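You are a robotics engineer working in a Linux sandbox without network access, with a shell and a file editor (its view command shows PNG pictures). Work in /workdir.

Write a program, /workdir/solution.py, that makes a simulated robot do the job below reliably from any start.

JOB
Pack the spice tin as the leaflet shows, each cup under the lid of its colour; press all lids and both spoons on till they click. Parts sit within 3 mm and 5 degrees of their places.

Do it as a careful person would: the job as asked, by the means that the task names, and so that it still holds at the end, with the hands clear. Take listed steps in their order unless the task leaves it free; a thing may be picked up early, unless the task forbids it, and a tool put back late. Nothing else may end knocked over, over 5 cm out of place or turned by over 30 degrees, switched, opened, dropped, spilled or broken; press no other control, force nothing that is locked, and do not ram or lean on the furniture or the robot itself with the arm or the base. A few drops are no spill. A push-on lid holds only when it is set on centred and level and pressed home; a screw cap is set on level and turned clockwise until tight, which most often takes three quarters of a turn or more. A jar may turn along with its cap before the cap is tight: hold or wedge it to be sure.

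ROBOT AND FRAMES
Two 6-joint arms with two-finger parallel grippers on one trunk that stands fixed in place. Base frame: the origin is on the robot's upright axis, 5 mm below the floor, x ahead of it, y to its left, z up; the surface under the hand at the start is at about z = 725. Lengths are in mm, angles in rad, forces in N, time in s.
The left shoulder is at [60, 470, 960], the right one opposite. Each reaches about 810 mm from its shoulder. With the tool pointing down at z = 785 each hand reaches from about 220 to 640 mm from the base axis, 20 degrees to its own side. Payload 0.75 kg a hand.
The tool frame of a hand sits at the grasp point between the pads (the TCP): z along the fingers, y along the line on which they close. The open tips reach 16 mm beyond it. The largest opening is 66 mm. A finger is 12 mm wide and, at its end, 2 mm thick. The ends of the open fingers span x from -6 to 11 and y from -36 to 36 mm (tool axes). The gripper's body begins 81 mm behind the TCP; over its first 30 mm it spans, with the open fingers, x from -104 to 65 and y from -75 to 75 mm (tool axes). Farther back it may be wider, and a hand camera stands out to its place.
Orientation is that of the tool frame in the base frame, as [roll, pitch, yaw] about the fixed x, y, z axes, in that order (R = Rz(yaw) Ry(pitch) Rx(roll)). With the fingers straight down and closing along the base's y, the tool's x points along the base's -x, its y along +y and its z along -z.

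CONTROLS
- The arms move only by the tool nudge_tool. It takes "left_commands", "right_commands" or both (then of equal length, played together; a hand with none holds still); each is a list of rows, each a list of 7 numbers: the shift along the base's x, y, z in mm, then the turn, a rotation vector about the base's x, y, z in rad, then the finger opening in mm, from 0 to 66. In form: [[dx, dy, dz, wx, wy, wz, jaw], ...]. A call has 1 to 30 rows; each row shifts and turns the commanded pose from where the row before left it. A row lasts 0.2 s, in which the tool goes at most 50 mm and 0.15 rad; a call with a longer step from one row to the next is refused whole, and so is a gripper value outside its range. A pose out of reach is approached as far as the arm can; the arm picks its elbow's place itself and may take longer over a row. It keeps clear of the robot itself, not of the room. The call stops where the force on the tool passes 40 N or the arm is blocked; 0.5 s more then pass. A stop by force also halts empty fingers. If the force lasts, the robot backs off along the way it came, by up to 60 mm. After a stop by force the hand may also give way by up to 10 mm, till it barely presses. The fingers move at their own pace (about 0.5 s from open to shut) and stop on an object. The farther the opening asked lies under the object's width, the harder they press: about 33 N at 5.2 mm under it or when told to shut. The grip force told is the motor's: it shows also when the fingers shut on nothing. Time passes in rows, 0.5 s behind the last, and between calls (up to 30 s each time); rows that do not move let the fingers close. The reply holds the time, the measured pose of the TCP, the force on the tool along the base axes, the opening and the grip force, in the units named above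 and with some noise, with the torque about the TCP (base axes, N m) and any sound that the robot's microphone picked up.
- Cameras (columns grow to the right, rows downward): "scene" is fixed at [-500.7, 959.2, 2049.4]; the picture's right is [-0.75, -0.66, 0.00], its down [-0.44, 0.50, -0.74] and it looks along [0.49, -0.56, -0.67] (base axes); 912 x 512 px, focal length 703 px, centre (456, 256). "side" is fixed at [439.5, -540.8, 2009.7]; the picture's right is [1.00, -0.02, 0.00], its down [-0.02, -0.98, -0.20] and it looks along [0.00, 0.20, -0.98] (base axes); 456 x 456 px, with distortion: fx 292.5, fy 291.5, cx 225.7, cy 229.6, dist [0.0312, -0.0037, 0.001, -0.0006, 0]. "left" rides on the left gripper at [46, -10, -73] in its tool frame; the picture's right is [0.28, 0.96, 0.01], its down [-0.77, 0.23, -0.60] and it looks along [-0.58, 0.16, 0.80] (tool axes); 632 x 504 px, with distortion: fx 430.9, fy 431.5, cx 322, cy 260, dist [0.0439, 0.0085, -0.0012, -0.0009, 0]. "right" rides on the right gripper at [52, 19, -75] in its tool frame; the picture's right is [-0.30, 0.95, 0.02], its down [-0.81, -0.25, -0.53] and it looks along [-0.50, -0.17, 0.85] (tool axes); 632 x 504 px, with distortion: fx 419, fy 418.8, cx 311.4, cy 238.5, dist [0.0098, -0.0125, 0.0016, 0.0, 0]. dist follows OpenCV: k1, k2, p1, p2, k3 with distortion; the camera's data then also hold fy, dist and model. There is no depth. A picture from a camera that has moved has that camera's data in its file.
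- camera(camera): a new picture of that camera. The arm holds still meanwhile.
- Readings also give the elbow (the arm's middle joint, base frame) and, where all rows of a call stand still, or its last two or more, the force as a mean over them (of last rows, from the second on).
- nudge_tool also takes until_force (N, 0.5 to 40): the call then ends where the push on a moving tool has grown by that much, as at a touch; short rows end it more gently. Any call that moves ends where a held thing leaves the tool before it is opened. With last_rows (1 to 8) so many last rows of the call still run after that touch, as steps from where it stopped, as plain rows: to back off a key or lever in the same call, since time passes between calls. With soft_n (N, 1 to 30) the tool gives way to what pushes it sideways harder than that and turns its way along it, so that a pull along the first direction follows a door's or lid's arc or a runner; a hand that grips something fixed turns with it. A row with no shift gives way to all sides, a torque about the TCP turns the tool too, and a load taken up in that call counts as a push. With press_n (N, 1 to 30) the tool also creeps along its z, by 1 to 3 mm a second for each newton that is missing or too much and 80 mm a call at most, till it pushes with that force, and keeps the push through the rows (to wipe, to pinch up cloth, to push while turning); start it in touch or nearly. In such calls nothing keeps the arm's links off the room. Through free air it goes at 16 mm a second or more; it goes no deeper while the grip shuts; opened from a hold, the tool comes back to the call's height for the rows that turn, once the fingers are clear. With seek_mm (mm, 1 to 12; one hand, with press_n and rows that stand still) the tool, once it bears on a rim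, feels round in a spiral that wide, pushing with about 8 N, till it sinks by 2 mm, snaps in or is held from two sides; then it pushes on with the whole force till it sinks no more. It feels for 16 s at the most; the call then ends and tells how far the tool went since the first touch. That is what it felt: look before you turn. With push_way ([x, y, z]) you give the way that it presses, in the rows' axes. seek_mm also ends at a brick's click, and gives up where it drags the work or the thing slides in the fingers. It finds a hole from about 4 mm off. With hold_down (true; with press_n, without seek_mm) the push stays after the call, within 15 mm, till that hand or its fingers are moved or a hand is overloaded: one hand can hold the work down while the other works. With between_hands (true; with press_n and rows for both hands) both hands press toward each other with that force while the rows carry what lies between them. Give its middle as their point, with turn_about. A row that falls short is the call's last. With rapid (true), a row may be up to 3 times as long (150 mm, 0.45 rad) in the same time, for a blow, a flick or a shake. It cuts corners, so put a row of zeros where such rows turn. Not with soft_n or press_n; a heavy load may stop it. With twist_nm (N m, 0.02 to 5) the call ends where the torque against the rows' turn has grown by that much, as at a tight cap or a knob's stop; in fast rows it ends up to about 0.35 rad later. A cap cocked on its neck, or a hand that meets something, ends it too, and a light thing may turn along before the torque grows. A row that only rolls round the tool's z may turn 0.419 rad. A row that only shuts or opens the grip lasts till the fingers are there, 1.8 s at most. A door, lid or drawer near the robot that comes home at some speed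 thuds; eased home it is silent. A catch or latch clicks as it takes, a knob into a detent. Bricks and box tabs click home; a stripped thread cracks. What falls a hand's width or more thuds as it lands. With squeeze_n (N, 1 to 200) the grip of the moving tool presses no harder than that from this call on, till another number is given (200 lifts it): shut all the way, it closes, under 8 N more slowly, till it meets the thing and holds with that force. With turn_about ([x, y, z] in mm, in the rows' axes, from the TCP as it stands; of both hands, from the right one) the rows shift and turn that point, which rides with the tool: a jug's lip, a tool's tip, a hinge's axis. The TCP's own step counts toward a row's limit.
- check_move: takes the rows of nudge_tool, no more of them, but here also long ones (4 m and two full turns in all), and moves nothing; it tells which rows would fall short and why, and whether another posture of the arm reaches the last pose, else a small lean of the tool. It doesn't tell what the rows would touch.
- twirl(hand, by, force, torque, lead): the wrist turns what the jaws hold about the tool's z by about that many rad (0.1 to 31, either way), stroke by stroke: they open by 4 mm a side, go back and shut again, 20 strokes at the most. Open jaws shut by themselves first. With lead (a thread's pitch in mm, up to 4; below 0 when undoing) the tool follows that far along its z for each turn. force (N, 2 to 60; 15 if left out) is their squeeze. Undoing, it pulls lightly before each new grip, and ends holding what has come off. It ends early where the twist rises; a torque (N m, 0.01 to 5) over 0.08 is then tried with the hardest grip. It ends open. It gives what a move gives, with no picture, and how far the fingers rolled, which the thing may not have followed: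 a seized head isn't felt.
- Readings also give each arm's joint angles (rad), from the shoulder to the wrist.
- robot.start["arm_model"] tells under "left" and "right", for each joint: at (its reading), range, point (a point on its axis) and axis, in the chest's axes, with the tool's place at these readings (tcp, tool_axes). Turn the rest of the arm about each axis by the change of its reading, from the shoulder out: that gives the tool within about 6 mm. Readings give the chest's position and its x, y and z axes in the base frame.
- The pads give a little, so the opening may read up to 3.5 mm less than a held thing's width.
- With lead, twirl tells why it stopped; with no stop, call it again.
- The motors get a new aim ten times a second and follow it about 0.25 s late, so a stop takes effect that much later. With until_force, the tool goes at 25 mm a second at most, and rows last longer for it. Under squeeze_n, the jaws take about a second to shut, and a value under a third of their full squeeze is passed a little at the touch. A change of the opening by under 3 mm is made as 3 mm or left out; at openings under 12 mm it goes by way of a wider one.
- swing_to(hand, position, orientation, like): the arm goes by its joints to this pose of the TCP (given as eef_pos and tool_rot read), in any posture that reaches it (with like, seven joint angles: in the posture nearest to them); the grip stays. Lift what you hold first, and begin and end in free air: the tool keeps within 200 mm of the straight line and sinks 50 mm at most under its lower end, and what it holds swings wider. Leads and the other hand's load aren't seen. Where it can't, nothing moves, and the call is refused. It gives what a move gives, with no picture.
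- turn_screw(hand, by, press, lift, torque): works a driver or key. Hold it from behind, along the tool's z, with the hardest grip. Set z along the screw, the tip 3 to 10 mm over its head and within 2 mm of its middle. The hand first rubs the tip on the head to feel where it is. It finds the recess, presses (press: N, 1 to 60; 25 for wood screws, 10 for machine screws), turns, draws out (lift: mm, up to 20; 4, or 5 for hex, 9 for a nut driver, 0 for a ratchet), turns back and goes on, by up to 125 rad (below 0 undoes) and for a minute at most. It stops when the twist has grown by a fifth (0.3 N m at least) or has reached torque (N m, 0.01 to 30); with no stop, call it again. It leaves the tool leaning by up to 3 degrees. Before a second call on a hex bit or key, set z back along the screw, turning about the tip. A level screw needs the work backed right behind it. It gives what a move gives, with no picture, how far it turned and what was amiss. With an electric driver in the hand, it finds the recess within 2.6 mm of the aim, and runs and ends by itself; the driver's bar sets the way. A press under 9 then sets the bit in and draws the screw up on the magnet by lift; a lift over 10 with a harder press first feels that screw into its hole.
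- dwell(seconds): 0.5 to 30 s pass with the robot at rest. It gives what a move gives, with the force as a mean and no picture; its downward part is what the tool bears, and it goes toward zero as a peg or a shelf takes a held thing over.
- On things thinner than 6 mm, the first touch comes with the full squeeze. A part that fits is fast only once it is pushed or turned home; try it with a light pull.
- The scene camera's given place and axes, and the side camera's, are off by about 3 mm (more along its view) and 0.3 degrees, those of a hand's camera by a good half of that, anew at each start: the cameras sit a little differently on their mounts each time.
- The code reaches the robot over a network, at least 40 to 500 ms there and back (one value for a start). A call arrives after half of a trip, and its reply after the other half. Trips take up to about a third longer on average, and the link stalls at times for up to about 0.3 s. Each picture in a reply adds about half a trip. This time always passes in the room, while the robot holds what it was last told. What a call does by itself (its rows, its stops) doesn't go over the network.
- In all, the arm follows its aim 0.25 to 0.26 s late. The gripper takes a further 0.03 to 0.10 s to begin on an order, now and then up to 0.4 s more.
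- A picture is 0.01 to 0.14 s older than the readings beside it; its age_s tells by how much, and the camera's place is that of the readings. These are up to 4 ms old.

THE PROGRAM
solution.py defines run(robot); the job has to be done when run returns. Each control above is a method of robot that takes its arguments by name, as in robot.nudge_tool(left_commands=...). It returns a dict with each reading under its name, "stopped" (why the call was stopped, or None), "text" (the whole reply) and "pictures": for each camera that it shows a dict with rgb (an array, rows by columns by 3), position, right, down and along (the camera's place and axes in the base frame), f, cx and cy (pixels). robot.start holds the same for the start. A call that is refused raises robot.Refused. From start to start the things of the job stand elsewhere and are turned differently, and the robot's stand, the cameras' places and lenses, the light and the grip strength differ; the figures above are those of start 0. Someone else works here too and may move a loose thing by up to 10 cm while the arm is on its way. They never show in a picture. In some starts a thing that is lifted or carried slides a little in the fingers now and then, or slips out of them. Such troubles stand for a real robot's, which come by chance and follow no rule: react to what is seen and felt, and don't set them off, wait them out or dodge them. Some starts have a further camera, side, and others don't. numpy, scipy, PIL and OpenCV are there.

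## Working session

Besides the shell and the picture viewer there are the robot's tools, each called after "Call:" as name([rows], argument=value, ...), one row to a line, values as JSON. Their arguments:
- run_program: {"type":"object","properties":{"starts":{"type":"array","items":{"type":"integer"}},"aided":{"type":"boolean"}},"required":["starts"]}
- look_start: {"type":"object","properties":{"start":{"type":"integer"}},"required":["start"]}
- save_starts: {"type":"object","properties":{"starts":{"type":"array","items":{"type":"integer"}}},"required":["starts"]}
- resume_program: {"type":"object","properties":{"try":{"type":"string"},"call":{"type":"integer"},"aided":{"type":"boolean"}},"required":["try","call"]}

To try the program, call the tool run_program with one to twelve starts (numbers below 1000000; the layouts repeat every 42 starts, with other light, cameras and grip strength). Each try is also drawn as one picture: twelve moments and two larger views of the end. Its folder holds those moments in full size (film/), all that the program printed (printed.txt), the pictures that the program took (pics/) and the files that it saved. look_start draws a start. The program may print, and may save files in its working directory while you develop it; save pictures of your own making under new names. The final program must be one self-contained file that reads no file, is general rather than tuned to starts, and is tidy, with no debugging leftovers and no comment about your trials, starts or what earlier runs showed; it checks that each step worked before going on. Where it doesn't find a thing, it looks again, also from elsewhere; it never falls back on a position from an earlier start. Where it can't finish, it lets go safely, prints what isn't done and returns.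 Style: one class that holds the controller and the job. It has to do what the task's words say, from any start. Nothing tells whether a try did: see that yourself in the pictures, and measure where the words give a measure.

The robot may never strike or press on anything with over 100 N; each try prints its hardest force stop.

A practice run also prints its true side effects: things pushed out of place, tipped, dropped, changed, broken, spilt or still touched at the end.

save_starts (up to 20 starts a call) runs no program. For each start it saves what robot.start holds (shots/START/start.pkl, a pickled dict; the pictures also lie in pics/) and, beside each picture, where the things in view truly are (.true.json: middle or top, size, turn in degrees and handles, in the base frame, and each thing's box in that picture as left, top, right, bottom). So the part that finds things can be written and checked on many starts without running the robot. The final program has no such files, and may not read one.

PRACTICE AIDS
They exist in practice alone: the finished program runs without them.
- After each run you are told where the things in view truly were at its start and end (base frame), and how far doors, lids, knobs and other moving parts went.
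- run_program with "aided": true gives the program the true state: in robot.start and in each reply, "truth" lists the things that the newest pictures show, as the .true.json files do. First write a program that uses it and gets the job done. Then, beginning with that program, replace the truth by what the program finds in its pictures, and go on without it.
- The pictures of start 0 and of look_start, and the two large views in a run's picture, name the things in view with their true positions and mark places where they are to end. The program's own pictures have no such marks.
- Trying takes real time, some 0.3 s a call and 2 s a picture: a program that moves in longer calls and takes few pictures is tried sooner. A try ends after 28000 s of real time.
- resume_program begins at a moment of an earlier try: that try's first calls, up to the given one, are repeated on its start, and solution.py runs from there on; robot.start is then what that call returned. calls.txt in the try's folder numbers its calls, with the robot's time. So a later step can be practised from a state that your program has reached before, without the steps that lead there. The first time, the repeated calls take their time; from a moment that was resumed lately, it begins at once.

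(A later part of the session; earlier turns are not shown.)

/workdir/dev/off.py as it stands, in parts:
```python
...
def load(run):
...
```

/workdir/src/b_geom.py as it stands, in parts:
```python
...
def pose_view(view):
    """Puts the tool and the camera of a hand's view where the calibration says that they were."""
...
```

View /workdir/v/a.png

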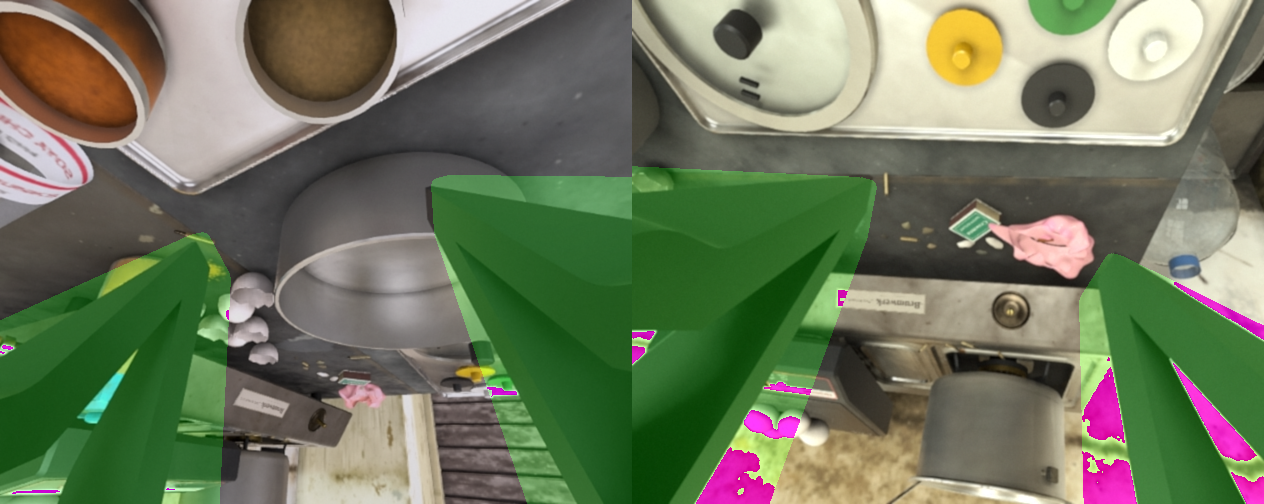

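```bash
cd /workdir && ls && ls runs dev src v | head -100 && cat src/a_head.py src/b_geom.py
```

```text
dev
pics
runs
shots
solution.py
src
start0
v
dev:
ba0.py
fit0.py
lib0.py
off.py
plot.py

runs:
003_start4
004_start0
005_start0
006_start0
006_start12
006_start5
007_start0

src:
a_head.py
b_geom.py
c_calib.py

v:
a.png
b.png
ba_006_start0.pkl
ba_006_start12.pkl
ba_006_start5.pkl
cal0.pkl
cal12.pkl
cal5.pkl
leaf.py
mont.py
reach.py
t.py
"""Packs the spice tin with two soft arms that are guided by their hand cameras."""
from types import SimpleNamespace as Record

import cv2
import numpy as np
from scipy import sparse
from scipy.optimize import linear_sum_assignment
from scipy.sparse.csgraph import connected_components
from scipy.spatial.transform import Rotation

HANDS = ("right", "left")
JOINTS = [0, 1, 3, 4, 5, 6]  # the readings list a seventh joint that cannot move
UP = np.array([0.0, 0.0, 1.0])
OPEN = 66.0


# ---------------------------------------------------------------- geometry

def turn(vector):
    """Rotation matrix of a rotation vector."""
    return cv2.Rodrigues(np.asarray(vector, float))[0]


def turn_of(matrix):
    """Rotation vector of a rotation matrix."""
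    return Rotation.from_matrix(matrix).as_rotvec()


def norm(a):
    return np.linalg.norm(a, axis=-1)


def wrap(angle):
    return (angle + np.pi) % (2 * np.pi) - np.pi


def way(angle):
    """Level unit vectors for headings."""
    return np.stack([np.cos(angle), np.sin(angle), np.zeros(np.shape(angle))], -1)


def heading_of(vector):
    return np.arctan2(vector[..., 1], vector[..., 0])


def tool_axes(heading, lean):
    """Fingers down with their tips swung by lean toward heading; they close level, across it."""
    return turn(UP * heading) @ turn([0, -lean, 0]) @ np.diag([-1.0, 1.0, -1.0])


def forward(arm, q):
    """Tool place, tool axes and Jacobian at the joint angles q."""
    R, t = np.eye(3), np.zeros(3)
    axes, points = np.empty((6, 3)), np.empty((6, 3))
    for i, (axis, point, angle) in enumerate(zip(arm.axes, arm.points, q - arm.q0)):
        axes[i], points[i] = R @ axis, R @ point + t
        R = R @ turn(axis * angle)
        t = points[i] - R @ point
    p = R @ arm.p0 + t
    return p, R @ arm.R0, np.vstack([np.cross(axes, p - points).T, axes.T])


def inverse(arm, p, R, q):
    """Joint angles near q that give the tool pose, or None."""
    q, weight = q.copy(), np.array([1, 1, 1, 300, 300, 300.0])
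    for _ in range(60):
        at, axes, J = forward(arm, q)
        miss = np.r_[p - at, turn_of(R @ axes.T)] * weight
        if norm(miss) < 0.01:
            return q
        J = J * weight[:, None]
        step = np.linalg.solve(J.T @ J + 4 * np.eye(6), J.T @ miss)
        q = np.clip(q + step * min(1, 0.3 / np.abs(step).max()), *arm.limits)
    return None


def arm_of(start, hand):
    """The record of one arm: its model, its calibration and what it was last told."""
    model, chest = start["arm_model"][hand], np.array(start["chest position"])
    axes = np.array(model["axis"])[JOINTS]
    arm = Record(hand=hand, q0=np.array(model["at"])[JOINTS], axes=axes / norm(axes)[:, None],
                 points=np.array(model["point"])[JOINTS] + chest, p0=np.array(model["tcp"]) + chest,
                 R0=turn(turn_of(np.array(model["tool_axes"]).T)),
                 limits=np.array(model["range"])[JOINTS].T + [[0.1], [-0.1]])
    arm.shoulder, elbow, wrist = arm.points[[1, 2, 4]]
    upper, fore = elbow - arm.shoulder, wrist - elbow
    straight = arm.q0[2] - np.arccos(upper @ fore / norm(upper) / norm(fore))
    arm.limits[0, 2] = straight + 0.15
    arm.span, arm.tool_length = norm(upper) + norm(fore), norm(arm.p0 - wrist)
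    place, lens = camera_pose(start["pictures"][hand])
    arm.eye, arm.eye_axes = arm.R0.T @ (place - arm.p0), arm.R0.T @ lens
    arm.errors = np.zeros(12)  # joint zeros, then the camera's shift and turn on its bracket
    arm.q, arm.aim, arm.jaw, arm.width = arm.q0.copy(), arm.q0.copy(), OPEN, OPEN
    arm.bias, arm.sense = np.zeros(6), np.zeros(6)
    return arm


def joints_of(arm, reply):
    """The joint readings, sharpened by the finer reading of the tool's place."""
    q = np.array(reply[arm.hand + "_joint angles"])[JOINTS]
    p, R, J = forward(arm, q)
    read = Rotation.from_euler("xyz", reply[arm.hand + "_tool_rot"]).as_matrix()
    weight = np.repeat([1 / 0.1, 1 / 0.0006], 3)
    miss, J = np.r_[reply[arm.hand + "_eef_pos"] - p, turn_of(read @ R.T)] * weight, J * weight[:, None]
    return q + np.linalg.solve(J.T @ J + np.eye(6) / 0.0006 ** 2, J.T @ miss)


# ---------------------------------------------------------------- cameras

def camera_pose(picture):
    axes = np.c_[picture["right"], picture["down"], picture["along"]]
    return np.array(picture["position"], float), turn(turn_of(axes))


def view_of(picture, arm=None):
    """A picture with its lens and, for a hand camera, the joint angles at which it was taken."""
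    f = picture["f"]
    view = Record(rgb=np.ascontiguousarray(picture["rgb"]), arm=arm, slop=np.zeros(6),
                  K=np.array([[f, 0, picture["cx"]], [0, picture.get("fy", f), picture["cy"]], [0, 0, 1]]),
                  dist=np.array(picture.get("dist", np.zeros(5)), float))
    view.C, view.R = camera_pose(picture)
    view.clear = np.ones(view.rgb.shape[:2], np.uint8)
    if arm:
        view.q, view.width = arm.q.copy(), arm.width
        p, R, J = forward(arm, view.q)
        axes = view.R @ arm.eye_axes.T
        weight = np.repeat([1 / 0.1, 1 / 0.0004], 3)
        miss, J = np.r_[view.C - axes @ arm.eye - p, turn_of(axes @ R.T)] * weight, J * weight[:, None]
        view.q += np.linalg.solve(J.T @ J + np.eye(6) / 0.001 ** 2, J.T @ miss)
        pose_view(view)
        for side in (-1, 1):
            for corners in FINGER:
                hide(view, (corners + [0, view.width / 2, 0]) * [1, side, 1] @ view.axes.T + view.p, 5)
    return view


def pose_view(view):
    """Puts the tool and the camera of a hand's view where the calibration says that they were."""
    arm = view.arm
    p, axes, view.J = forward(arm, view.q + arm.errors[:6])
    view.p, view.axes = p + view.slop[:3], turn(view.slop[3:]) @ axes
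    view.C = view.p + view.axes @ (arm.eye + arm.errors[6:9])
    view.R = view.axes @ turn(arm.errors[9:]) @ arm.eye_axes


def project(view, points):
    """Pixels of points; those far outside the lens's field stay far outside the picture."""
    local = (points - view.C) @ view.R
    x, y = np.moveaxis(local[..., :2] / np.maximum(local[..., 2:], 1.0), -1, 0)
    k1, k2, p1, p2 = view.dist[:4]
    a, b = np.clip(x, -1.2, 1.2), np.clip(y, -1.2, 1.2)
    rr = a * a + b * b
    gain = 1 + k1 * rr + k2 * rr * rr
    u = x * gain + 2 * p1 * a * b + p2 * (rr + 2 * a * a)
    v = y * gain + 2 * p2 * a * b + p1 * (rr + 2 * b * b)
    return np.stack([u * view.K[0, 0] + view.K[0, 2], v * view.K[1, 1] + view.K[1, 2]], -1)


def hide(view, corners, margin):
    """Marks what a convex body covers in a view as not to be looked at."""
    hull = cv2.convexHull(project(view, corners).round().astype(np.int32))
    cv2.fillConvexPoly(view.clear, hull, 0)
    cv2.polylines(view.clear, [hull], True, 0, 2 * margin + 1)


def sample(view, points, image=None):
    """Colours at a grid of points, and which of them are in sight."""
    uv = np.clip(project(view, points), -50, 5000).astype(np.float32)
    image = view.rgb.astype(np.float32) if image is None else image
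    return (cv2.remap(image, uv, None, cv2.INTER_LINEAR, borderMode=cv2.BORDER_REPLICATE),
            cv2.remap(view.clear, uv, None, cv2.INTER_NEAREST) > 0)
```

```bash
cd /workdir && cat src/c_calib.py dev/off.py dev/lib0.py dev/plot.py v/mont.py
```

```text
# ---------------------------------------------------------------- calibration

def find_features(view):
    sift = cv2.SIFT_create(1200, contrastThreshold=0.012, enable_precise_upscale=True)
    spots, looks = sift.detectAndCompute(cv2.cvtColor(view.rgb, cv2.COLOR_RGB2GRAY), view.clear)
    small = [i for i, spot in enumerate(spots) if spot.size < 10]
    view.spots, view.looks, view.matches = np.zeros((0, 2)), np.zeros((0, 128), np.float32), {}
    if small:
        pixels = np.array([[spots[i].pt] for i in small])
        view.spots = cv2.undistortPoints(pixels, view.K, view.dist)[:, 0]
        view.looks = np.sqrt(looks[small] / np.maximum(looks[small].sum(1, keepdims=True), 1))


def match_features(a, b):
    """Pairs of indices of the features that two views have in common."""
    nothing = np.zeros((0, 2), int)
    if min(len(a.spots), len(b.spots)) < 15:
        return nothing
    alike, each = a.looks @ b.looks.T, np.arange(len(a.spots))
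    best = np.argpartition(-alike, 1, axis=1)[:, :2]
    apart = np.sqrt(np.maximum(2 - 2 * alike[each[:, None], best], 0))
    pairs = np.c_[each, best[:, 0]][(apart[:, 0] < 0.78 * apart[:, 1]) & (alike.argmax(0)[best[:, 0]] == each)]
    if len(pairs) < 15:
        return nothing
    fits = cv2.findEssentialMat(a.spots[pairs[:, 0]], b.spots[pairs[:, 1]], np.eye(3), cv2.RANSAC, 0.99, 0.003)[1]
    return pairs[fits[:, 0] > 0] if fits is not None and fits.sum() >= 12 else nothing


def feature_tracks(views):
    """For each sighting of a shared feature: its view, its feature and its place in the view."""
    for view in views:
        if not hasattr(view, "spots"):
            find_features(view)
    first = np.cumsum([0] + [len(view.spots) for view in views])
    links = []
    for i, view in enumerate(views):
        for j in range(i):
            if j not in view.matches:
                view.matches[j] = match_features(view, views[j])
            links.append(view.matches[j] + [first[i], first[j]])
    links = np.vstack(links)
    graph = sparse.coo_matrix((np.ones(len(links)), links.T), shape=(first[-1], first[-1]))
    track = connected_components(graph, directed=False)[1]
    shared = np.bincount(track)[track] >= 2
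    return (np.repeat(np.arange(len(views)), np.diff(first))[shared],
            np.unique(track[shared], return_inverse=True)[1], np.vstack([v.spots for v in views])[shared])


def block_rows(blocks, columns, count):
    """A sparse matrix with one block in each row of blocks."""
    n, height, width = blocks.shape
    return sparse.bsr_matrix((blocks, columns, np.arange(n + 1)), shape=(n * height, count * width)).tocsr()


def calibrate(arms, views):
    """Fits the joints' zeros and the cameras' brackets to the views. Returns the points seen."""
    seen_in, track, spots = feature_tracks(views)
    count, size = track.max() + 1, 12 * len(arms)
    prior = np.r_[np.tile(np.repeat([0.008, 0.04, 1.7, 0.003], 3), len(arms)),
                  np.tile(np.repeat([0.15, 0.0005], 3), len(views))] ** -2.0
    trust = np.ones(len(track))
    for pixels in (60, 40, 25, 15, 10, 6, 4, 2.5, 1.5, 1, 0.8, 0.7, 0.6, 0.6, 0.6, 0.6):
        C, R = np.array([v.C for v in views])[seen_in], np.array([v.R for v in views])[seen_in]
        rays = np.einsum("nij,nj->ni", R, np.c_[spots, np.ones(len(spots))])
        rays /= norm(rays)[:, None]
        across = (np.eye(3) - rays[:, :, None] * rays[:, None]) * (trust[:, None, None] + 1e-6)
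        normal, pull = np.tile(1e-12 * np.eye(3), (count, 1, 1)), np.zeros((count, 3, 1))
        np.add.at(normal, track, across)
        np.add.at(pull, track, across @ C[:, :, None])
        points = np.linalg.solve(normal, pull)[:, :, 0]
        reach = points[track] - C
        local = np.einsum("ni,nij->nj", reach, R)
        depth = np.clip(local[:, 2], 50, 900)
        miss = 400 * (spots - local[:, :2] / depth[:, None])
        trust = (300 / depth) ** 2 / (1 + (norm(miss) / pixels) ** 2) ** 2
        weight = (depth == local[:, 2]) / (1 + (norm(miss) / pixels) ** 2) / max(0.3, pixels / 10)
        slope = np.zeros((len(track), 2, 3))
        slope[:, 0, 0] = slope[:, 1, 1] = 1
        slope[:, :, 2] = -local[:, :2] / depth[:, None]
        slope = (400 * weight / depth)[:, None, None] * slope @ R.transpose(0, 2, 1)
        by_view = block_rows(np.concatenate([-slope, np.cross(slope, reach[:, None])], 2), seen_in, len(views))
        by_point = block_rows(slope, track, count)
        firm = np.tile(1e-9 * np.eye(3), (count, 1, 1))
        np.add.at(firm, track, slope.transpose(0, 2, 1) @ slope)
        spread = np.linalg.inv(firm)
        tie = by_view.T @ by_point
        lean_on, rest = tie @ block_rows(spread, np.arange(count), count), (miss * weight[:, None]).ravel()
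        chain = np.zeros((6 * len(views), len(prior)))
        for i, view in enumerate(views):
            carry, at = np.eye(6), 12 * HANDS.index(view.arm.hand)
            carry[:3, 3:] = np.cross(np.eye(3), view.C - view.p).T
            chain[6 * i:6 * i + 6, at:at + 12] = np.c_[carry @ view.J, np.kron(np.eye(2), view.axes)]
            chain[6 * i:6 * i + 6, size + 6 * i:size + 6 * i + 6] = carry
        state = np.concatenate([arm.errors for arm in arms] + [view.slop for view in views])
        state += np.linalg.solve(chain.T @ (by_view.T @ by_view - lean_on @ tie.T).toarray() @ chain + np.diag(prior),
                                 chain.T @ (by_view.T @ rest - lean_on @ (by_point.T @ rest)) - prior * state)
        for arm, errors in zip(arms, state[:size].reshape(-1, 12)):
            arm.errors = errors
        for view, slop in zip(views, state[size:].reshape(-1, 6)):
            view.slop = slop
            pose_view(view)
    sure = (np.bincount(track, norm(miss) < 1) >= 3) & (np.trace(spread, axis1=1, axis2=2) < 4 ** 2)
    return points[sure]
import sys,pickle,glob,time;sys.path.insert(0,'/workdir/dev')
import numpy as np
np.set_printoptions(precision=2,suppress=True,linewidth=200)
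from plot import *
FINGER=[np.array([[x,y,z] for z,xs,ys in ((17,(-7,8),(0,3)),(-55,(-32,30),(-3,36))) for x in xs for y in ys],float)]
for f in sorted(glob.glob('/workdir/src/*.py')): exec(compile(open(f).read(),f,'exec'))
def load(run):
    L=pickle.load(open(f'/workdir/runs/{run}/log.pkl','rb'));S=L[0][2]
    arms={h:arm_of(S,h) for h in HANDS};V=[]
    for i,e in enumerate(L[1:]):
        n,k,r=e[:3]
        if n=='camera':
            h=k['camera'];v=view_of(r['pictures'][h],arms.get(h));v.truth={t['name']:t for t in r.get('truth',[])};v.call=i+1;V.append(v)
        elif 'left_eef_pos' in r:
            for h,a in arms.items(): a.q=joints_of(a,r);a.width=r[h+'_gripper_width']
    return S,arms,V
import numpy as np, pickle, time, os, cv2
from scipy.spatial.transform import Rotation as Rot
def rv(v): return Rot.from_rotvec(v).as_matrix()
def vr(R): return Rot.from_matrix(R).as_rotvec()
J6=[0,1,3,4,5,6]
class Kin:
    def __init__(s,start,h):
        m=start['arm_model'][h];c=np.array(start['chest position']);A=np.array(start['chest axes'])
        s.q0=np.array(m['at'])[J6];s.P=np.array(m['point'])[J6]+c
        s.A=np.array(m['axis'])[J6];s.A/=np.linalg.norm(s.A,axis=1)[:,None]
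        s.p0=np.array(m['tcp'])+c;s.R0=Rot.from_matrix(np.array(m['tool_axes']).T).as_matrix()
        s.rng=np.array(m['range'])[J6]
    def fk(s,q,jac=False):
        R=np.eye(3);t=np.zeros(3);ax=[];pt=[]
        for a,p,d in zip(s.A,s.P,q-s.q0):
            ax.append(R@a);pt.append(R@p+t)
            r=rv(a*d);t=t+R@(p-r@p);R=R@r
        p=R@s.p0+t;R=R@s.R0
        if jac:
            ax=np.array(ax);pt=np.array(pt)
            return p,R,np.vstack([np.cross(ax,p-pt).T,ax.T])
        return p,R
    def ik(s,p,R,q):
        q=q.copy();W=np.array([1,1,1,300,300,300.])
        for i in range(100):
            a,B,J=s.fk(q,True);e=np.r_[p-a,vr(R@B.T)]*W
            if np.linalg.norm(e)<1e-3: return q
            J=J*W[:,None];d=np.linalg.solve(J.T@J+4*np.eye(6),J.T@e)
            q+=d*min(1,0.3/np.abs(d).max());q[2]=max(q[2],0.3)
        return None
def toolR(head,tilt=0,roll=0):
    return rv([0,0,head])@rv([0,-tilt,0])@np.diag([-1.,1,-1])@rv([0,0,roll])
class Dev:
    def __init__(s,robot):
        s.robot=robot;s.r=robot.start;s.log=[('start',{},{k:v for k,v in robot.start.items()},None)]
        s.K={h:Kin(robot.start,h) for h in ('left','right')}
        s.qc={h:s.K[h].q0.copy() for h in s.K};s.jaw={h:66 for h in s.K}
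        s.T={t['name']:t for t in s.r.get('truth',[])}
    def call(s,name,**k):
        q=getattr(s.robot,name)(**k)
        s.log.append((name,k,q,{h:v.copy() for h,v in s.qc.items()}))
        if 'left_eef_pos' in q: s.r=q
        if q.get('stopped'): print('STOP',len(s.log),q['stopped'])
        if 'sound' in q['text']: print('SOUND',len(s.log),[l for l in q['text'].split('\n') if 'sound' in l])
        if q.get('truth'): s.T.update({t['name']:t for t in q['truth']})
        return q
    def pose(s,h): return np.array(s.r[h+'_eef_pos']),Rot.from_euler('xyz',s.r[h+'_tool_rot']).as_matrix()
    def q(s,h): return np.array(s.r[h+'_joint angles'])[J6]
    def path(s,h,qs,**k):
        rows=[];p,R=s.K[h].fk(s.qc[h])
        for q in qs:
            a,B=s.K[h].fk(q);rows.append([*(a-p),*vr(B@R.T),s.jaw[h]]);p,R=a,B
        for i in range(0,len(rows),30):
            s.qc[h]=qs[min(len(qs),i+30)-1].copy()
            out=s.call('nudge_tool',**{h+'_commands':[[float(x) for x in r] for r in rows[i:i+30]]},**k)
        return out
    def go(s,h,p,R,step=30,hold=1,**k):
        a,B=s.K[h].fk(s.qc[h]);p=np.array(p,float);w=vr(R@B.T)
        n=int(max(1,np.ceil(np.linalg.norm(p-a)/step),np.ceil(np.linalg.norm(w)/0.12)))
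        qs=[];q=s.qc[h]
        for i in range(1,n+1):
            q=s.K[h].ik(a+(p-a)*i/n,rv(w*i/n)@B,q)
            if q is None or (q<s.K[h].rng[:,0]).any() or (q>s.K[h].rng[:,1]).any(): print('no ik',h,p);return None
            qs.append(q)
        return s.path(h,qs+[q]*hold,**k)
    def cam(s,c): return s.call('camera',camera=c)['pictures'][c]
    def save(s): pickle.dump(s.log,open('log.pkl','wb'))
import numpy as np,cv2
COL=[(200,0,0),(0,0,220),(0,150,0),(200,0,200),(0,150,200),(0,0,0),(200,150,0)]
def panel(series,title='',w=300,h=220,line=True):
    im=np.full((h,w,3),255,np.uint8)
    X=np.concatenate([np.asarray(s[0],float) for s in series]);Y=np.concatenate([np.asarray(s[1],float) for s in series])
    x0,x1,y0,y1=np.nanmin(X),np.nanmax(X)+1e-9,np.nanmin(Y),np.nanmax(Y)+1e-9
    f=lambda x,y:(int(40+(x-x0)/(x1-x0)*(w-50)),int(h-20-(y-y0)/(y1-y0)*(h-40)))
    cv2.rectangle(im,f(x0,y0),f(x1,y1),(180,180,180))
    if y0<0<y1: cv2.line(im,f(x0,0),f(x1,0),(200,200,200))
    if x0<0<x1: cv2.line(im,f(0,y0),f(0,y1),(200,200,200))
    for s,c in zip(series,COL*9):
        P=[f(x,y) for x,y in zip(*s) if np.isfinite(y)]
        for p in P: cv2.circle(im,p,2 if len(P)<300 else 1,c,-1)
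        if line: cv2.polylines(im,[np.array(P)],False,c)
    for t,p in (('%.3g'%y1,(0,25)),('%.3g'%y0,(0,h-20)),('%.3g'%x0,(35,h-5)),('%.3g'%x1,(w-45,h-5)),(title,(50,12))): cv2.putText(im,t,p,0,0.38,(0,0,0),1,cv2.LINE_AA)
    return im
def grid(ims,cols,fn='/workdir/v/a.png',rgb=False):
    h=max(m.shape[0] for m in ims);w=max(m.shape[1] for m in ims)
    ims=[cv2.copyMakeBorder(m,0,h-m.shape[0],0,w-m.shape[1],cv2.BORDER_CONSTANT) for m in ims]
    ims=list(ims)+[ims[0]*0]*(-len(ims)%cols)
    g=np.vstack([np.hstack(ims[i:i+cols]) for i in range(0,len(ims),cols)])
    cv2.imwrite(fn,g[...,::-1] if rgb else g)
import sys
from PIL import Image, ImageDraw
# usage: mont.py out cols scale files...
out,cols,sc=sys.argv[1],int(sys.argv[2]),float(sys.argv[3])
ims=[Image.open(f).convert('RGB') for f in sys.argv[4:]]
ims=[m.resize((int(m.width*sc),int(m.height*sc)),Image.LANCZOS) for m in ims]
w=max(m.width for m in ims);h=max(m.height for m in ims)
c=Image.new('RGB',(w*cols,h*((len(ims)+cols-1)//cols)))
for i,m in enumerate(ims):
    ImageDraw.Draw(m).text((3,3),sys.argv[4+i].split('/')[-1],fill=(0,255,255))
    c.paste(m,(w*(i%cols),h*(i//cols)))
c.save(out)
```

View /workdir/start0/pics/000_scene.png

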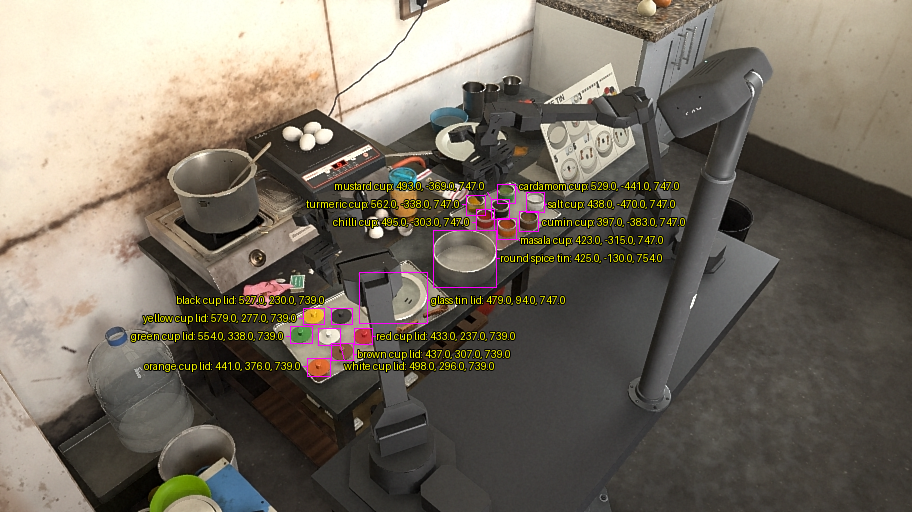

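```bash
cd /workdir && ls runs/004_start0/pics | grep png | tr '\n' ' '; cat v/leaf.py; cat shots/0/pics/*scene*.true.json | head -60
```

```text
000_left.png 000_right.png 000_scene.png 000_side.png 002_right.png 040_right.png 042_right.png 044_right.png 046_left.png 049_left.png 051_left.png 053_left.png 056_left.png 058_left.png 060_left.png 062_left.png 065_left.png from PIL import Image
import pickle,json,numpy as np,cv2
tiles=[]
for i in range(40):
    d=pickle.load(open(f'/workdir/shots/{i}/start.pkl','rb'))
    t=json.load(open(f'/workdir/shots/{i}/pics/000_scene.true.json'))['things']
    t={x['name']:x for x in t}
    p=d['pictures'].get('side')
    print(i,p['position'],p['along'],p['f'],p['rgb'].shape,d['pictures']['scene']['f'],d['pictures']['scene']['rgb'].shape,d['left_eef_pos'],d['right_eef_pos'],d['right_tool_rot'],d['pictures']['left']['f'],d['pictures']['left']['rgb'].shape)
    tiles.append(cv2.resize(p['rgb'],(380,380)))
Image.fromarray(np.vstack([np.hstack(tiles[r*5:r*5+5]) for r in range(4)])).save('v/a.png')
{"time_s": 0.0, "things": [{"name": "round spice tin", "centre": [425.0, -130.0, 754.0], "size": [173.0, 173.0, 58.0], "yaw": 1.0, "tilt": 0, "foot_top_z": [725.0, 783.0], "box": [433, 230, 496, 287]}, {"name": "salt cup", "centre": [438.0, -470.0, 747.0], "size": [54.0, 54.0, 36.0], "yaw": -66.0, "tilt": 0, "foot_top_z": [729.0, 765.0], "box": [526, 192, 544, 212]}, {"name": "turmeric cup", "centre": [562.0, -338.0, 747.0], "size": [54.0, 54.0, 36.0], "yaw": -172.0, "tilt": 0, "foot_top_z": [729.0, 765.0], "box": [466, 195, 485, 215]}, {"name": "mustard cup", "centre": [493.0, -369.0, 747.0], "size": [54.0, 54.0, 36.0], "yaw": -179.0, "tilt": 0, "foot_top_z": [729.0, 765.0], "box": [491, 199, 509, 219]}, {"name": "chilli cup", "centre": [495.0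, -303.0, 747.0], "size": [54.0, 54.0, 36.0], "yaw": 42.0, "tilt": 0, "foot_top_z": [729.0, 765.0], "box": [476, 209, 494, 230]}, {"name": "cardamom cup", "centre": [529.0, -441.0, 747.0], "size": [54.0, 54.0, 36.0], "yaw": 22.0, "tilt": 0, "foot_top_z": [729.0, 765.0], "box": [497, 184, 515, 203]}, {"name": "masala cup", "centre": [423.0, -315.0, 747.0], "size": [54.0, 54.0, 36.0], "yaw": -122.0, "tilt": 0, "foot_top_z": [729.0, 765.0], "box": [497, 218, 516, 239]}, {"name": "cumin cup", "centre": [397.0, -383.0, 747.0], "size": [54.0, 54.0, 36.0], "yaw": 148.0, "tilt": 0, "foot_top_z": [729.0, 765.0], "box": [519, 211, 538, 231]}, {"name": "white cup lid", "centre": [498.0, 296.0, 739.0], "size": [53.0, 53.0, 19.0], "yaw": 113.0, "tilt": 0, "foot_top_z": [729.0, 748.0], "box": [318, 328, 340, 345]}, {"name": "yellow cup lid", "centre": [579.0, 277.0, 739.0], "size": [53.0, 53.0, 19.0], "yaw": -145.0, "tilt": 0, "foot_top_z": [729.0, 748.0], "box": [303, 308, 324, 324]}, {"name": "black cup lid", "centre": [527.0, 230.0, 739.0], "size": [53.0, 53.0, 19.0], "yaw": -134.0, "tilt": 0, "foot_top_z": [729.0, 748.0], "box": [331, 308, 352, 324]}, {"name": "red cup lid", "centre": [433.0, 237.0, 739.0], "size": [53.0, 53.0, 19.0], "yaw": 148.0, "tilt": 0, "foot_top_z": [729.0, 748.0], "box": [354, 328, 372, 344]}, {"name": "green cup lid", "centre": [554.0, 338.0, 739.0], "size": [53.0, 53.0, 19.0], "yaw": -153.0, "tilt": 0, "foot_top_z": [729.0, 748.0], "box": [290, 326, 312, 343]}, {"name": "orange cup lid", "centre": [441.0, 376.0, 739.0], "size": [53.0, 53.0, 19.0], "yaw": -38.0, "tilt": 0, "foot_top_z": [729.0, 748.0], "box": [307, 358, 330, 376]}, {"name": "brown cup lid", "centre": [437.0, 307.0, 739.0], "size": [53.0, 53.0, 19.0], "yaw": 89.0, "tilt": 0, "foot_top_z":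 [729.0, 748.0], "box": [331, 343, 353, 360]}, {"name": "glass tin lid", "centre": [479.0, 94.0, 747.0], "size": [182.0, 182.0, 35.0], "yaw": -168.0, "tilt": 0, "foot_top_z": [729.0, 764.0], "box": [359, 272, 427, 323]}]}
```

```bash
cd /workdir && P=runs/004_start0/pics; python v/mont.py v/a.png 3 1 $P/002_right.png $P/040_right.png $P/044_right.png $P/049_left.png $P/051_left.png $P/053_left.png $P/056_left.png $P/060_left.png $P/065_left.png
```

```text
(no output)
```

View /workdir/v/a.png

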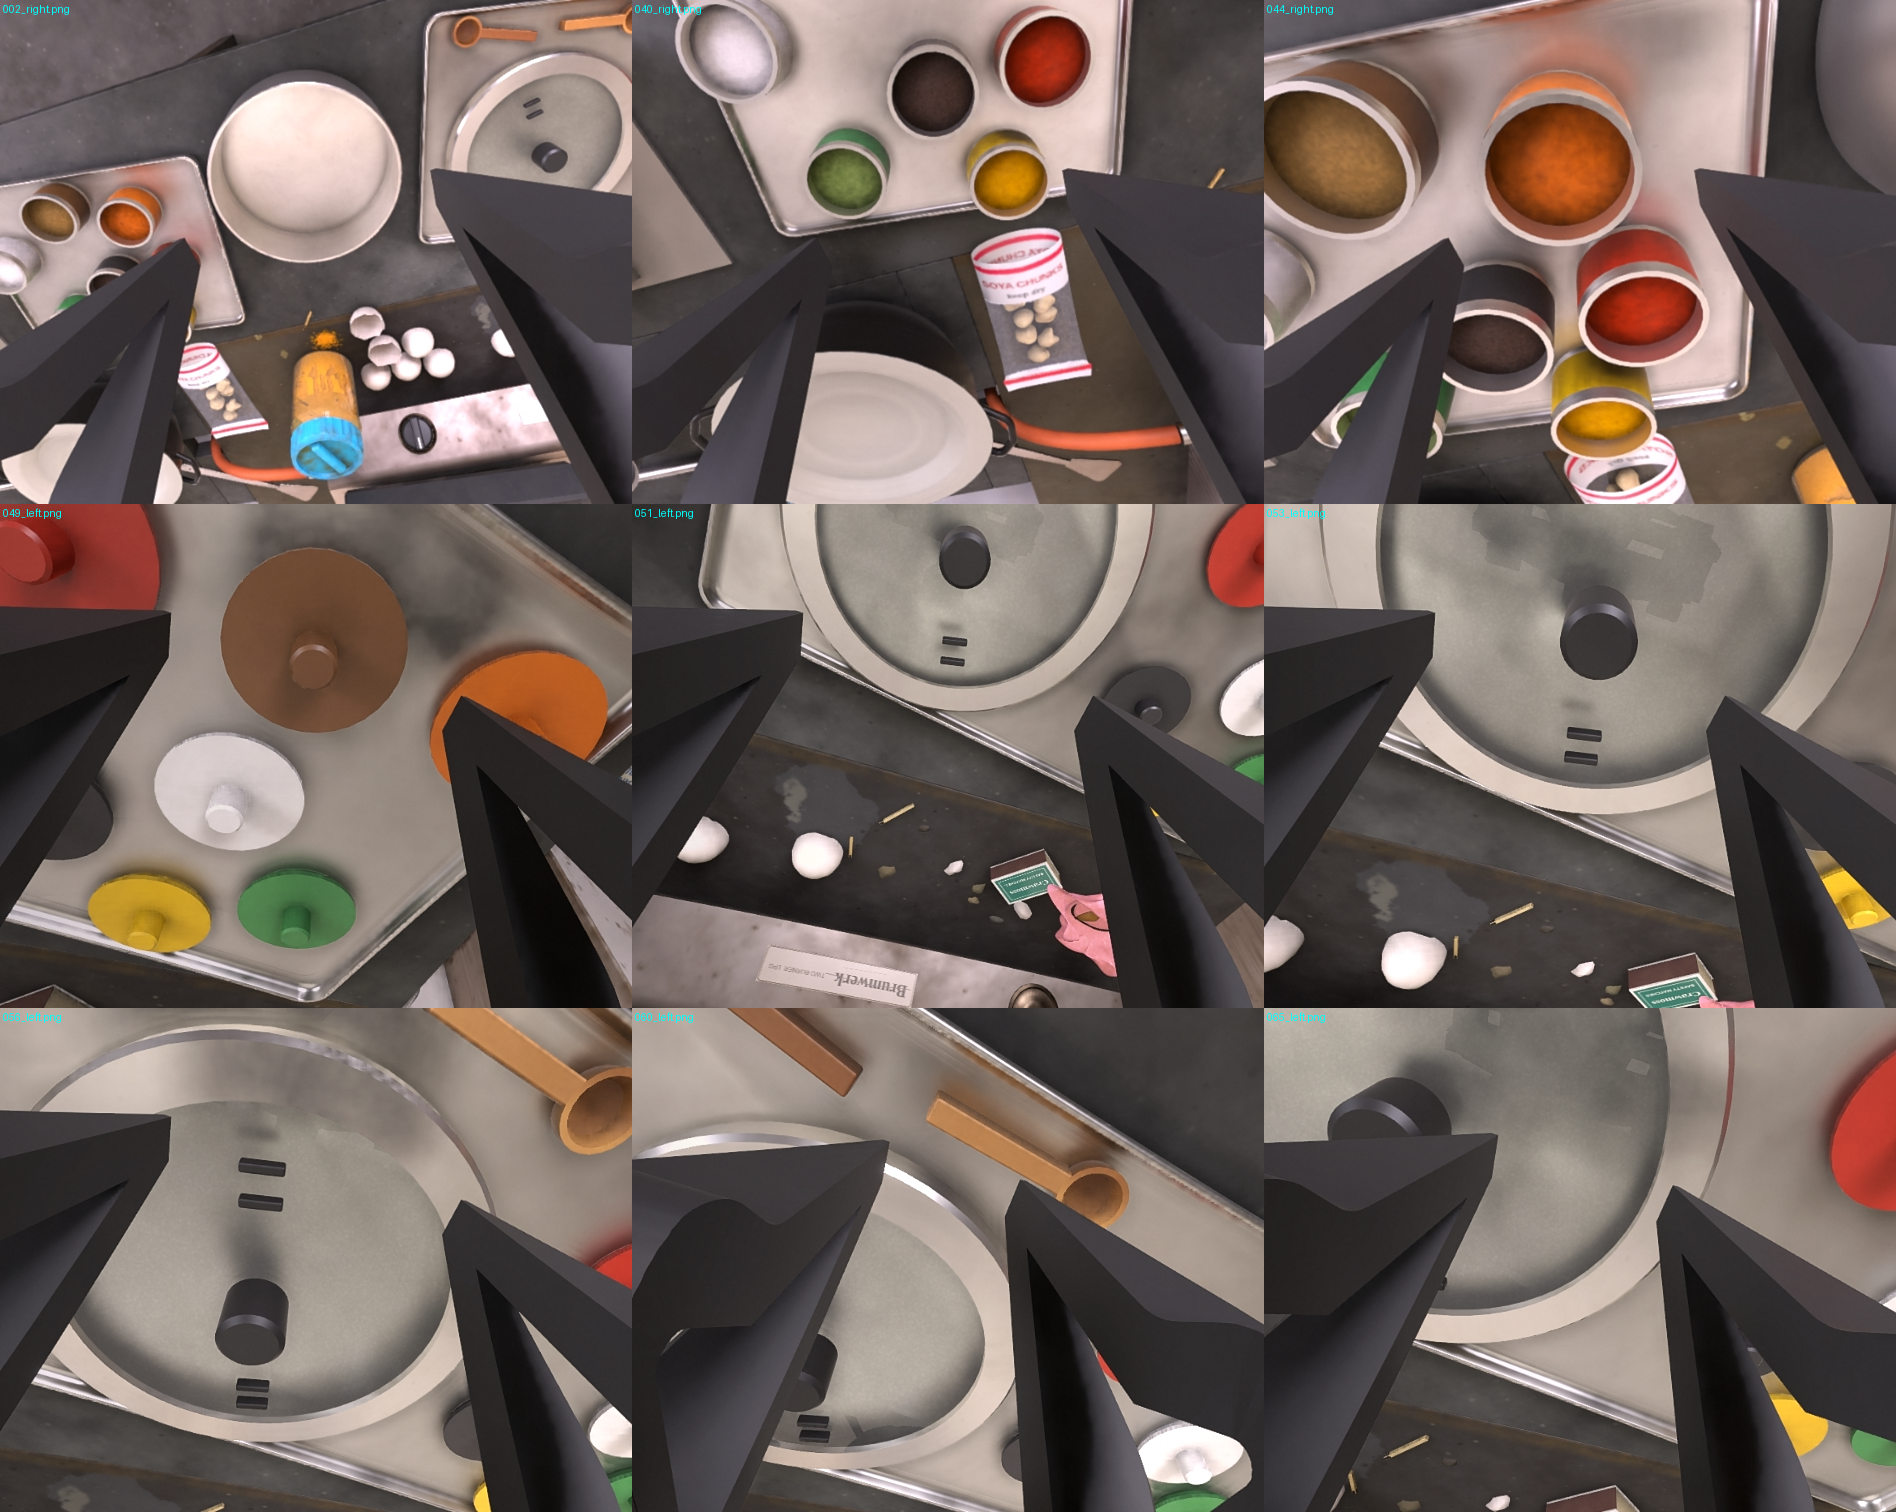

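```bash
cd /workdir && cat > dev/tomo.py <<'EOF'
exec(open('/workdir/dev/off.py').read())
st=int(sys.argv[1])
S,arms,V=load(f'006_start{st}')
errs,pts=pickle.load(open(f'/workdir/v/cal{st}.pkl','rb'))
for h,e in zip(HANDS,errs): arms[h].errors=e
V=[v for v in V if v.arm]
for v in V: pose_view(v)
T={}
for v in V: T.update(v.truth)
for n,t in T.items(): print(n,t['centre'],t['size'],t['foot_top_z'],t['yaw'])
for v in V[::6]: print(v.call,v.arm.hand,v.p,v.axes[:,2],v.width)
print(errs)
EOF
python dev/tomo.py 5; ls runs/003_start4 runs/003_start4/pics runs/005_start0/pics | head -40
```

```text
round spice tin [438.0, 24.0, 738.0] [161.0, 161.0, 54.0] [711.0, 765.0] -93.0
salt cup [473.0, -275.0, 732.0] [50.0, 50.0, 33.0] [715.0, 748.0] 171.0
turmeric cup [342.0, -227.0, 732.0] [50.0, 50.0, 33.0] [715.0, 748.0] 164.0
mustard cup [360.0, -310.0, 732.0] [50.0, 50.0, 33.0] [715.0, 748.0] -41.0
chilli cup [384.0, -162.0, 732.0] [50.0, 50.0, 33.0] [715.0, 748.0] -48.0
cardamom cup [423.0, -331.0, 732.0] [50.0, 50.0, 33.0] [715.0, 748.0] 30.0
masala cup [477.0, -168.0, 732.0] [50.0, 50.0, 33.0] [715.0, 748.0] 102.0
cumin cup [407.0, -243.0, 732.0] [50.0, 50.0, 33.0] [715.0, 748.0] -4.0
white cup lid [452.0, 446.0, 723.0] [50.0, 50.0, 18.0] [715.0, 732.0] -55.0
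yellow cup lid [439.0, 383.0, 723.0] [50.0, 50.0, 18.0] [715.0, 732.0] 125.0
black cup lid [317.0, 444.0, 723.0] [50.0, 50.0, 18.0] [715.0, 732.0] 69.0
red cup lid [448.0, 518.0, 723.0] [50.0, 50.0, 18.0] [715.0, 732.0] 1.0
green cup lid [395.0, 457.0, 723.0] [50.0, 50.0, 18.0] [715.0, 732.0] -53.0
orange cup lid [379.0, 396.0, 723.0] [50.0, 50.0, 18.0] [715.0, 732.0] 176.0
brown cup lid [359.0, 503.0, 723.0] [50.0, 50.0, 18.0] [715.0, 732.0] 171.0
glass tin lid [438.0, 258.0, 731.0] [169.0, 169.0, 33.0] [715.0, 747.0] 58.0
3 right [ 485.19 -159.85  965.77] [-0.02  0.01 -1.  ] 66.0
15 right [443.8   11.15 832.17] [ 0.11  0.45 -0.89] 66.0
27 right [424.     5.72 857.67] [ 0.09  0.38 -0.92] 66.0
39 right [438.68  23.02 863.39] [ 0.33  0.47 -0.82] 66.0
51 right [ 448.55 -167.94  877.57] [-0.12 -0.09 -0.99] 66.0
63 right [429.52   9.37 943.51] [ 0.22  0.3  -0.93] 66.0
75 right [418.7   32.71 878.01] [ 0.16  0.22 -0.96] 66.0
87 right [437.47  13.35 869.77] [ 0.19  0.35 -0.92] 66.0
99 right [ 339.05 -244.78  952.06] [-0.1  -0.14 -0.98] 66.0
111 right [ 473.7  -204.39  906.11] [ 0.03  0.06 -1.  ] 66.0
123 right [433.02   9.73 832.24] [-0.13  0.46 -0.88] 66.0
135 right [ 361.52 -171.76  825.63] [ 0.2   0.39 -0.9 ] 66.0
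147 right [419.12  20.85 915.52] [ 0.38  0.31 -0.87] 66.0
159 right [ 456.39 -253.12  892.71] [ 0.03  0.26 -0.97] 66.0
171 right [ 479.89 -119.39  951.22] [ 0.19  0.03 -0.98] 66.0
184 left [389.98 267.41 884.04] [ 0.07 -0.17 -0.98] 66.0
196 left [441.01 226.47 839.13] [ 0.39 -0.19 -0.9 ] 66.0
208 left [428.92 272.34 952.83] [-0.05  0.04 -1.  ] 66.0
220 left [284.45 449.35 831.4 ] [ 0.05  0.04 -1.  ] 66.0
232 left [410.12 269.66 915.58] [ 0.19  0.18 -0.96] 66.0
244 left [402.31  29.52 893.19] [ 0.03 -0.42 -0.91] 66.0
256 left [435.74 410.43 919.58] [ 0.33 -0.12 -0.93] 66.0
268 left [367.1  468.63 867.58] [ 0.11  0.07 -0.99] 66.0
280 left [300.08 461.9  954.57] [ 0.28  0.24 -0.93] 66.0
292 left [433.56 277.07 926.73] [-0.05  0.05 -1.  ] 66.0
304 left [426.95 394.35 854.31] [ 0.21 -0.15 -0.97] 66.0
316 left [303.83 492.15 919.44] [ 0.07  0.04 -1.  ] 66.0
328 left [402.83 234.46 898.31] [-0.16  0.11 -0.98] 66.0
340 left [452.08  24.66 807.72] [ 0.17 -0.51 -0.85] 66.0
352 left [442.23 242.87 881.46] [ 0.32 -0.24 -0.92] 66.0
[array([ 0.01,  0.  ,  0.  , -0.01,  0.02,  0.06, -1.46,  1.03, -2.06,  0.  , -0.  ,  0.  ]), array([-0.  ,  0.01,  0.  , -0.02,  0.05,  0.  , -0.69,  1.1 , -0.55,  0.  , -0.  , -0.  ])]
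runs/003_start4:
pics

runs/003_start4/pics:
000_left.json
000_left.png
000_right.json
000_right.png
000_scene.json
000_scene.png
000_side.json
000_side.png

runs/005_start0/pics:
000_left.json
000_left.png
000_right.json
000_right.png
000_scene.json
000_scene.png
000_side.json
000_side.png
```

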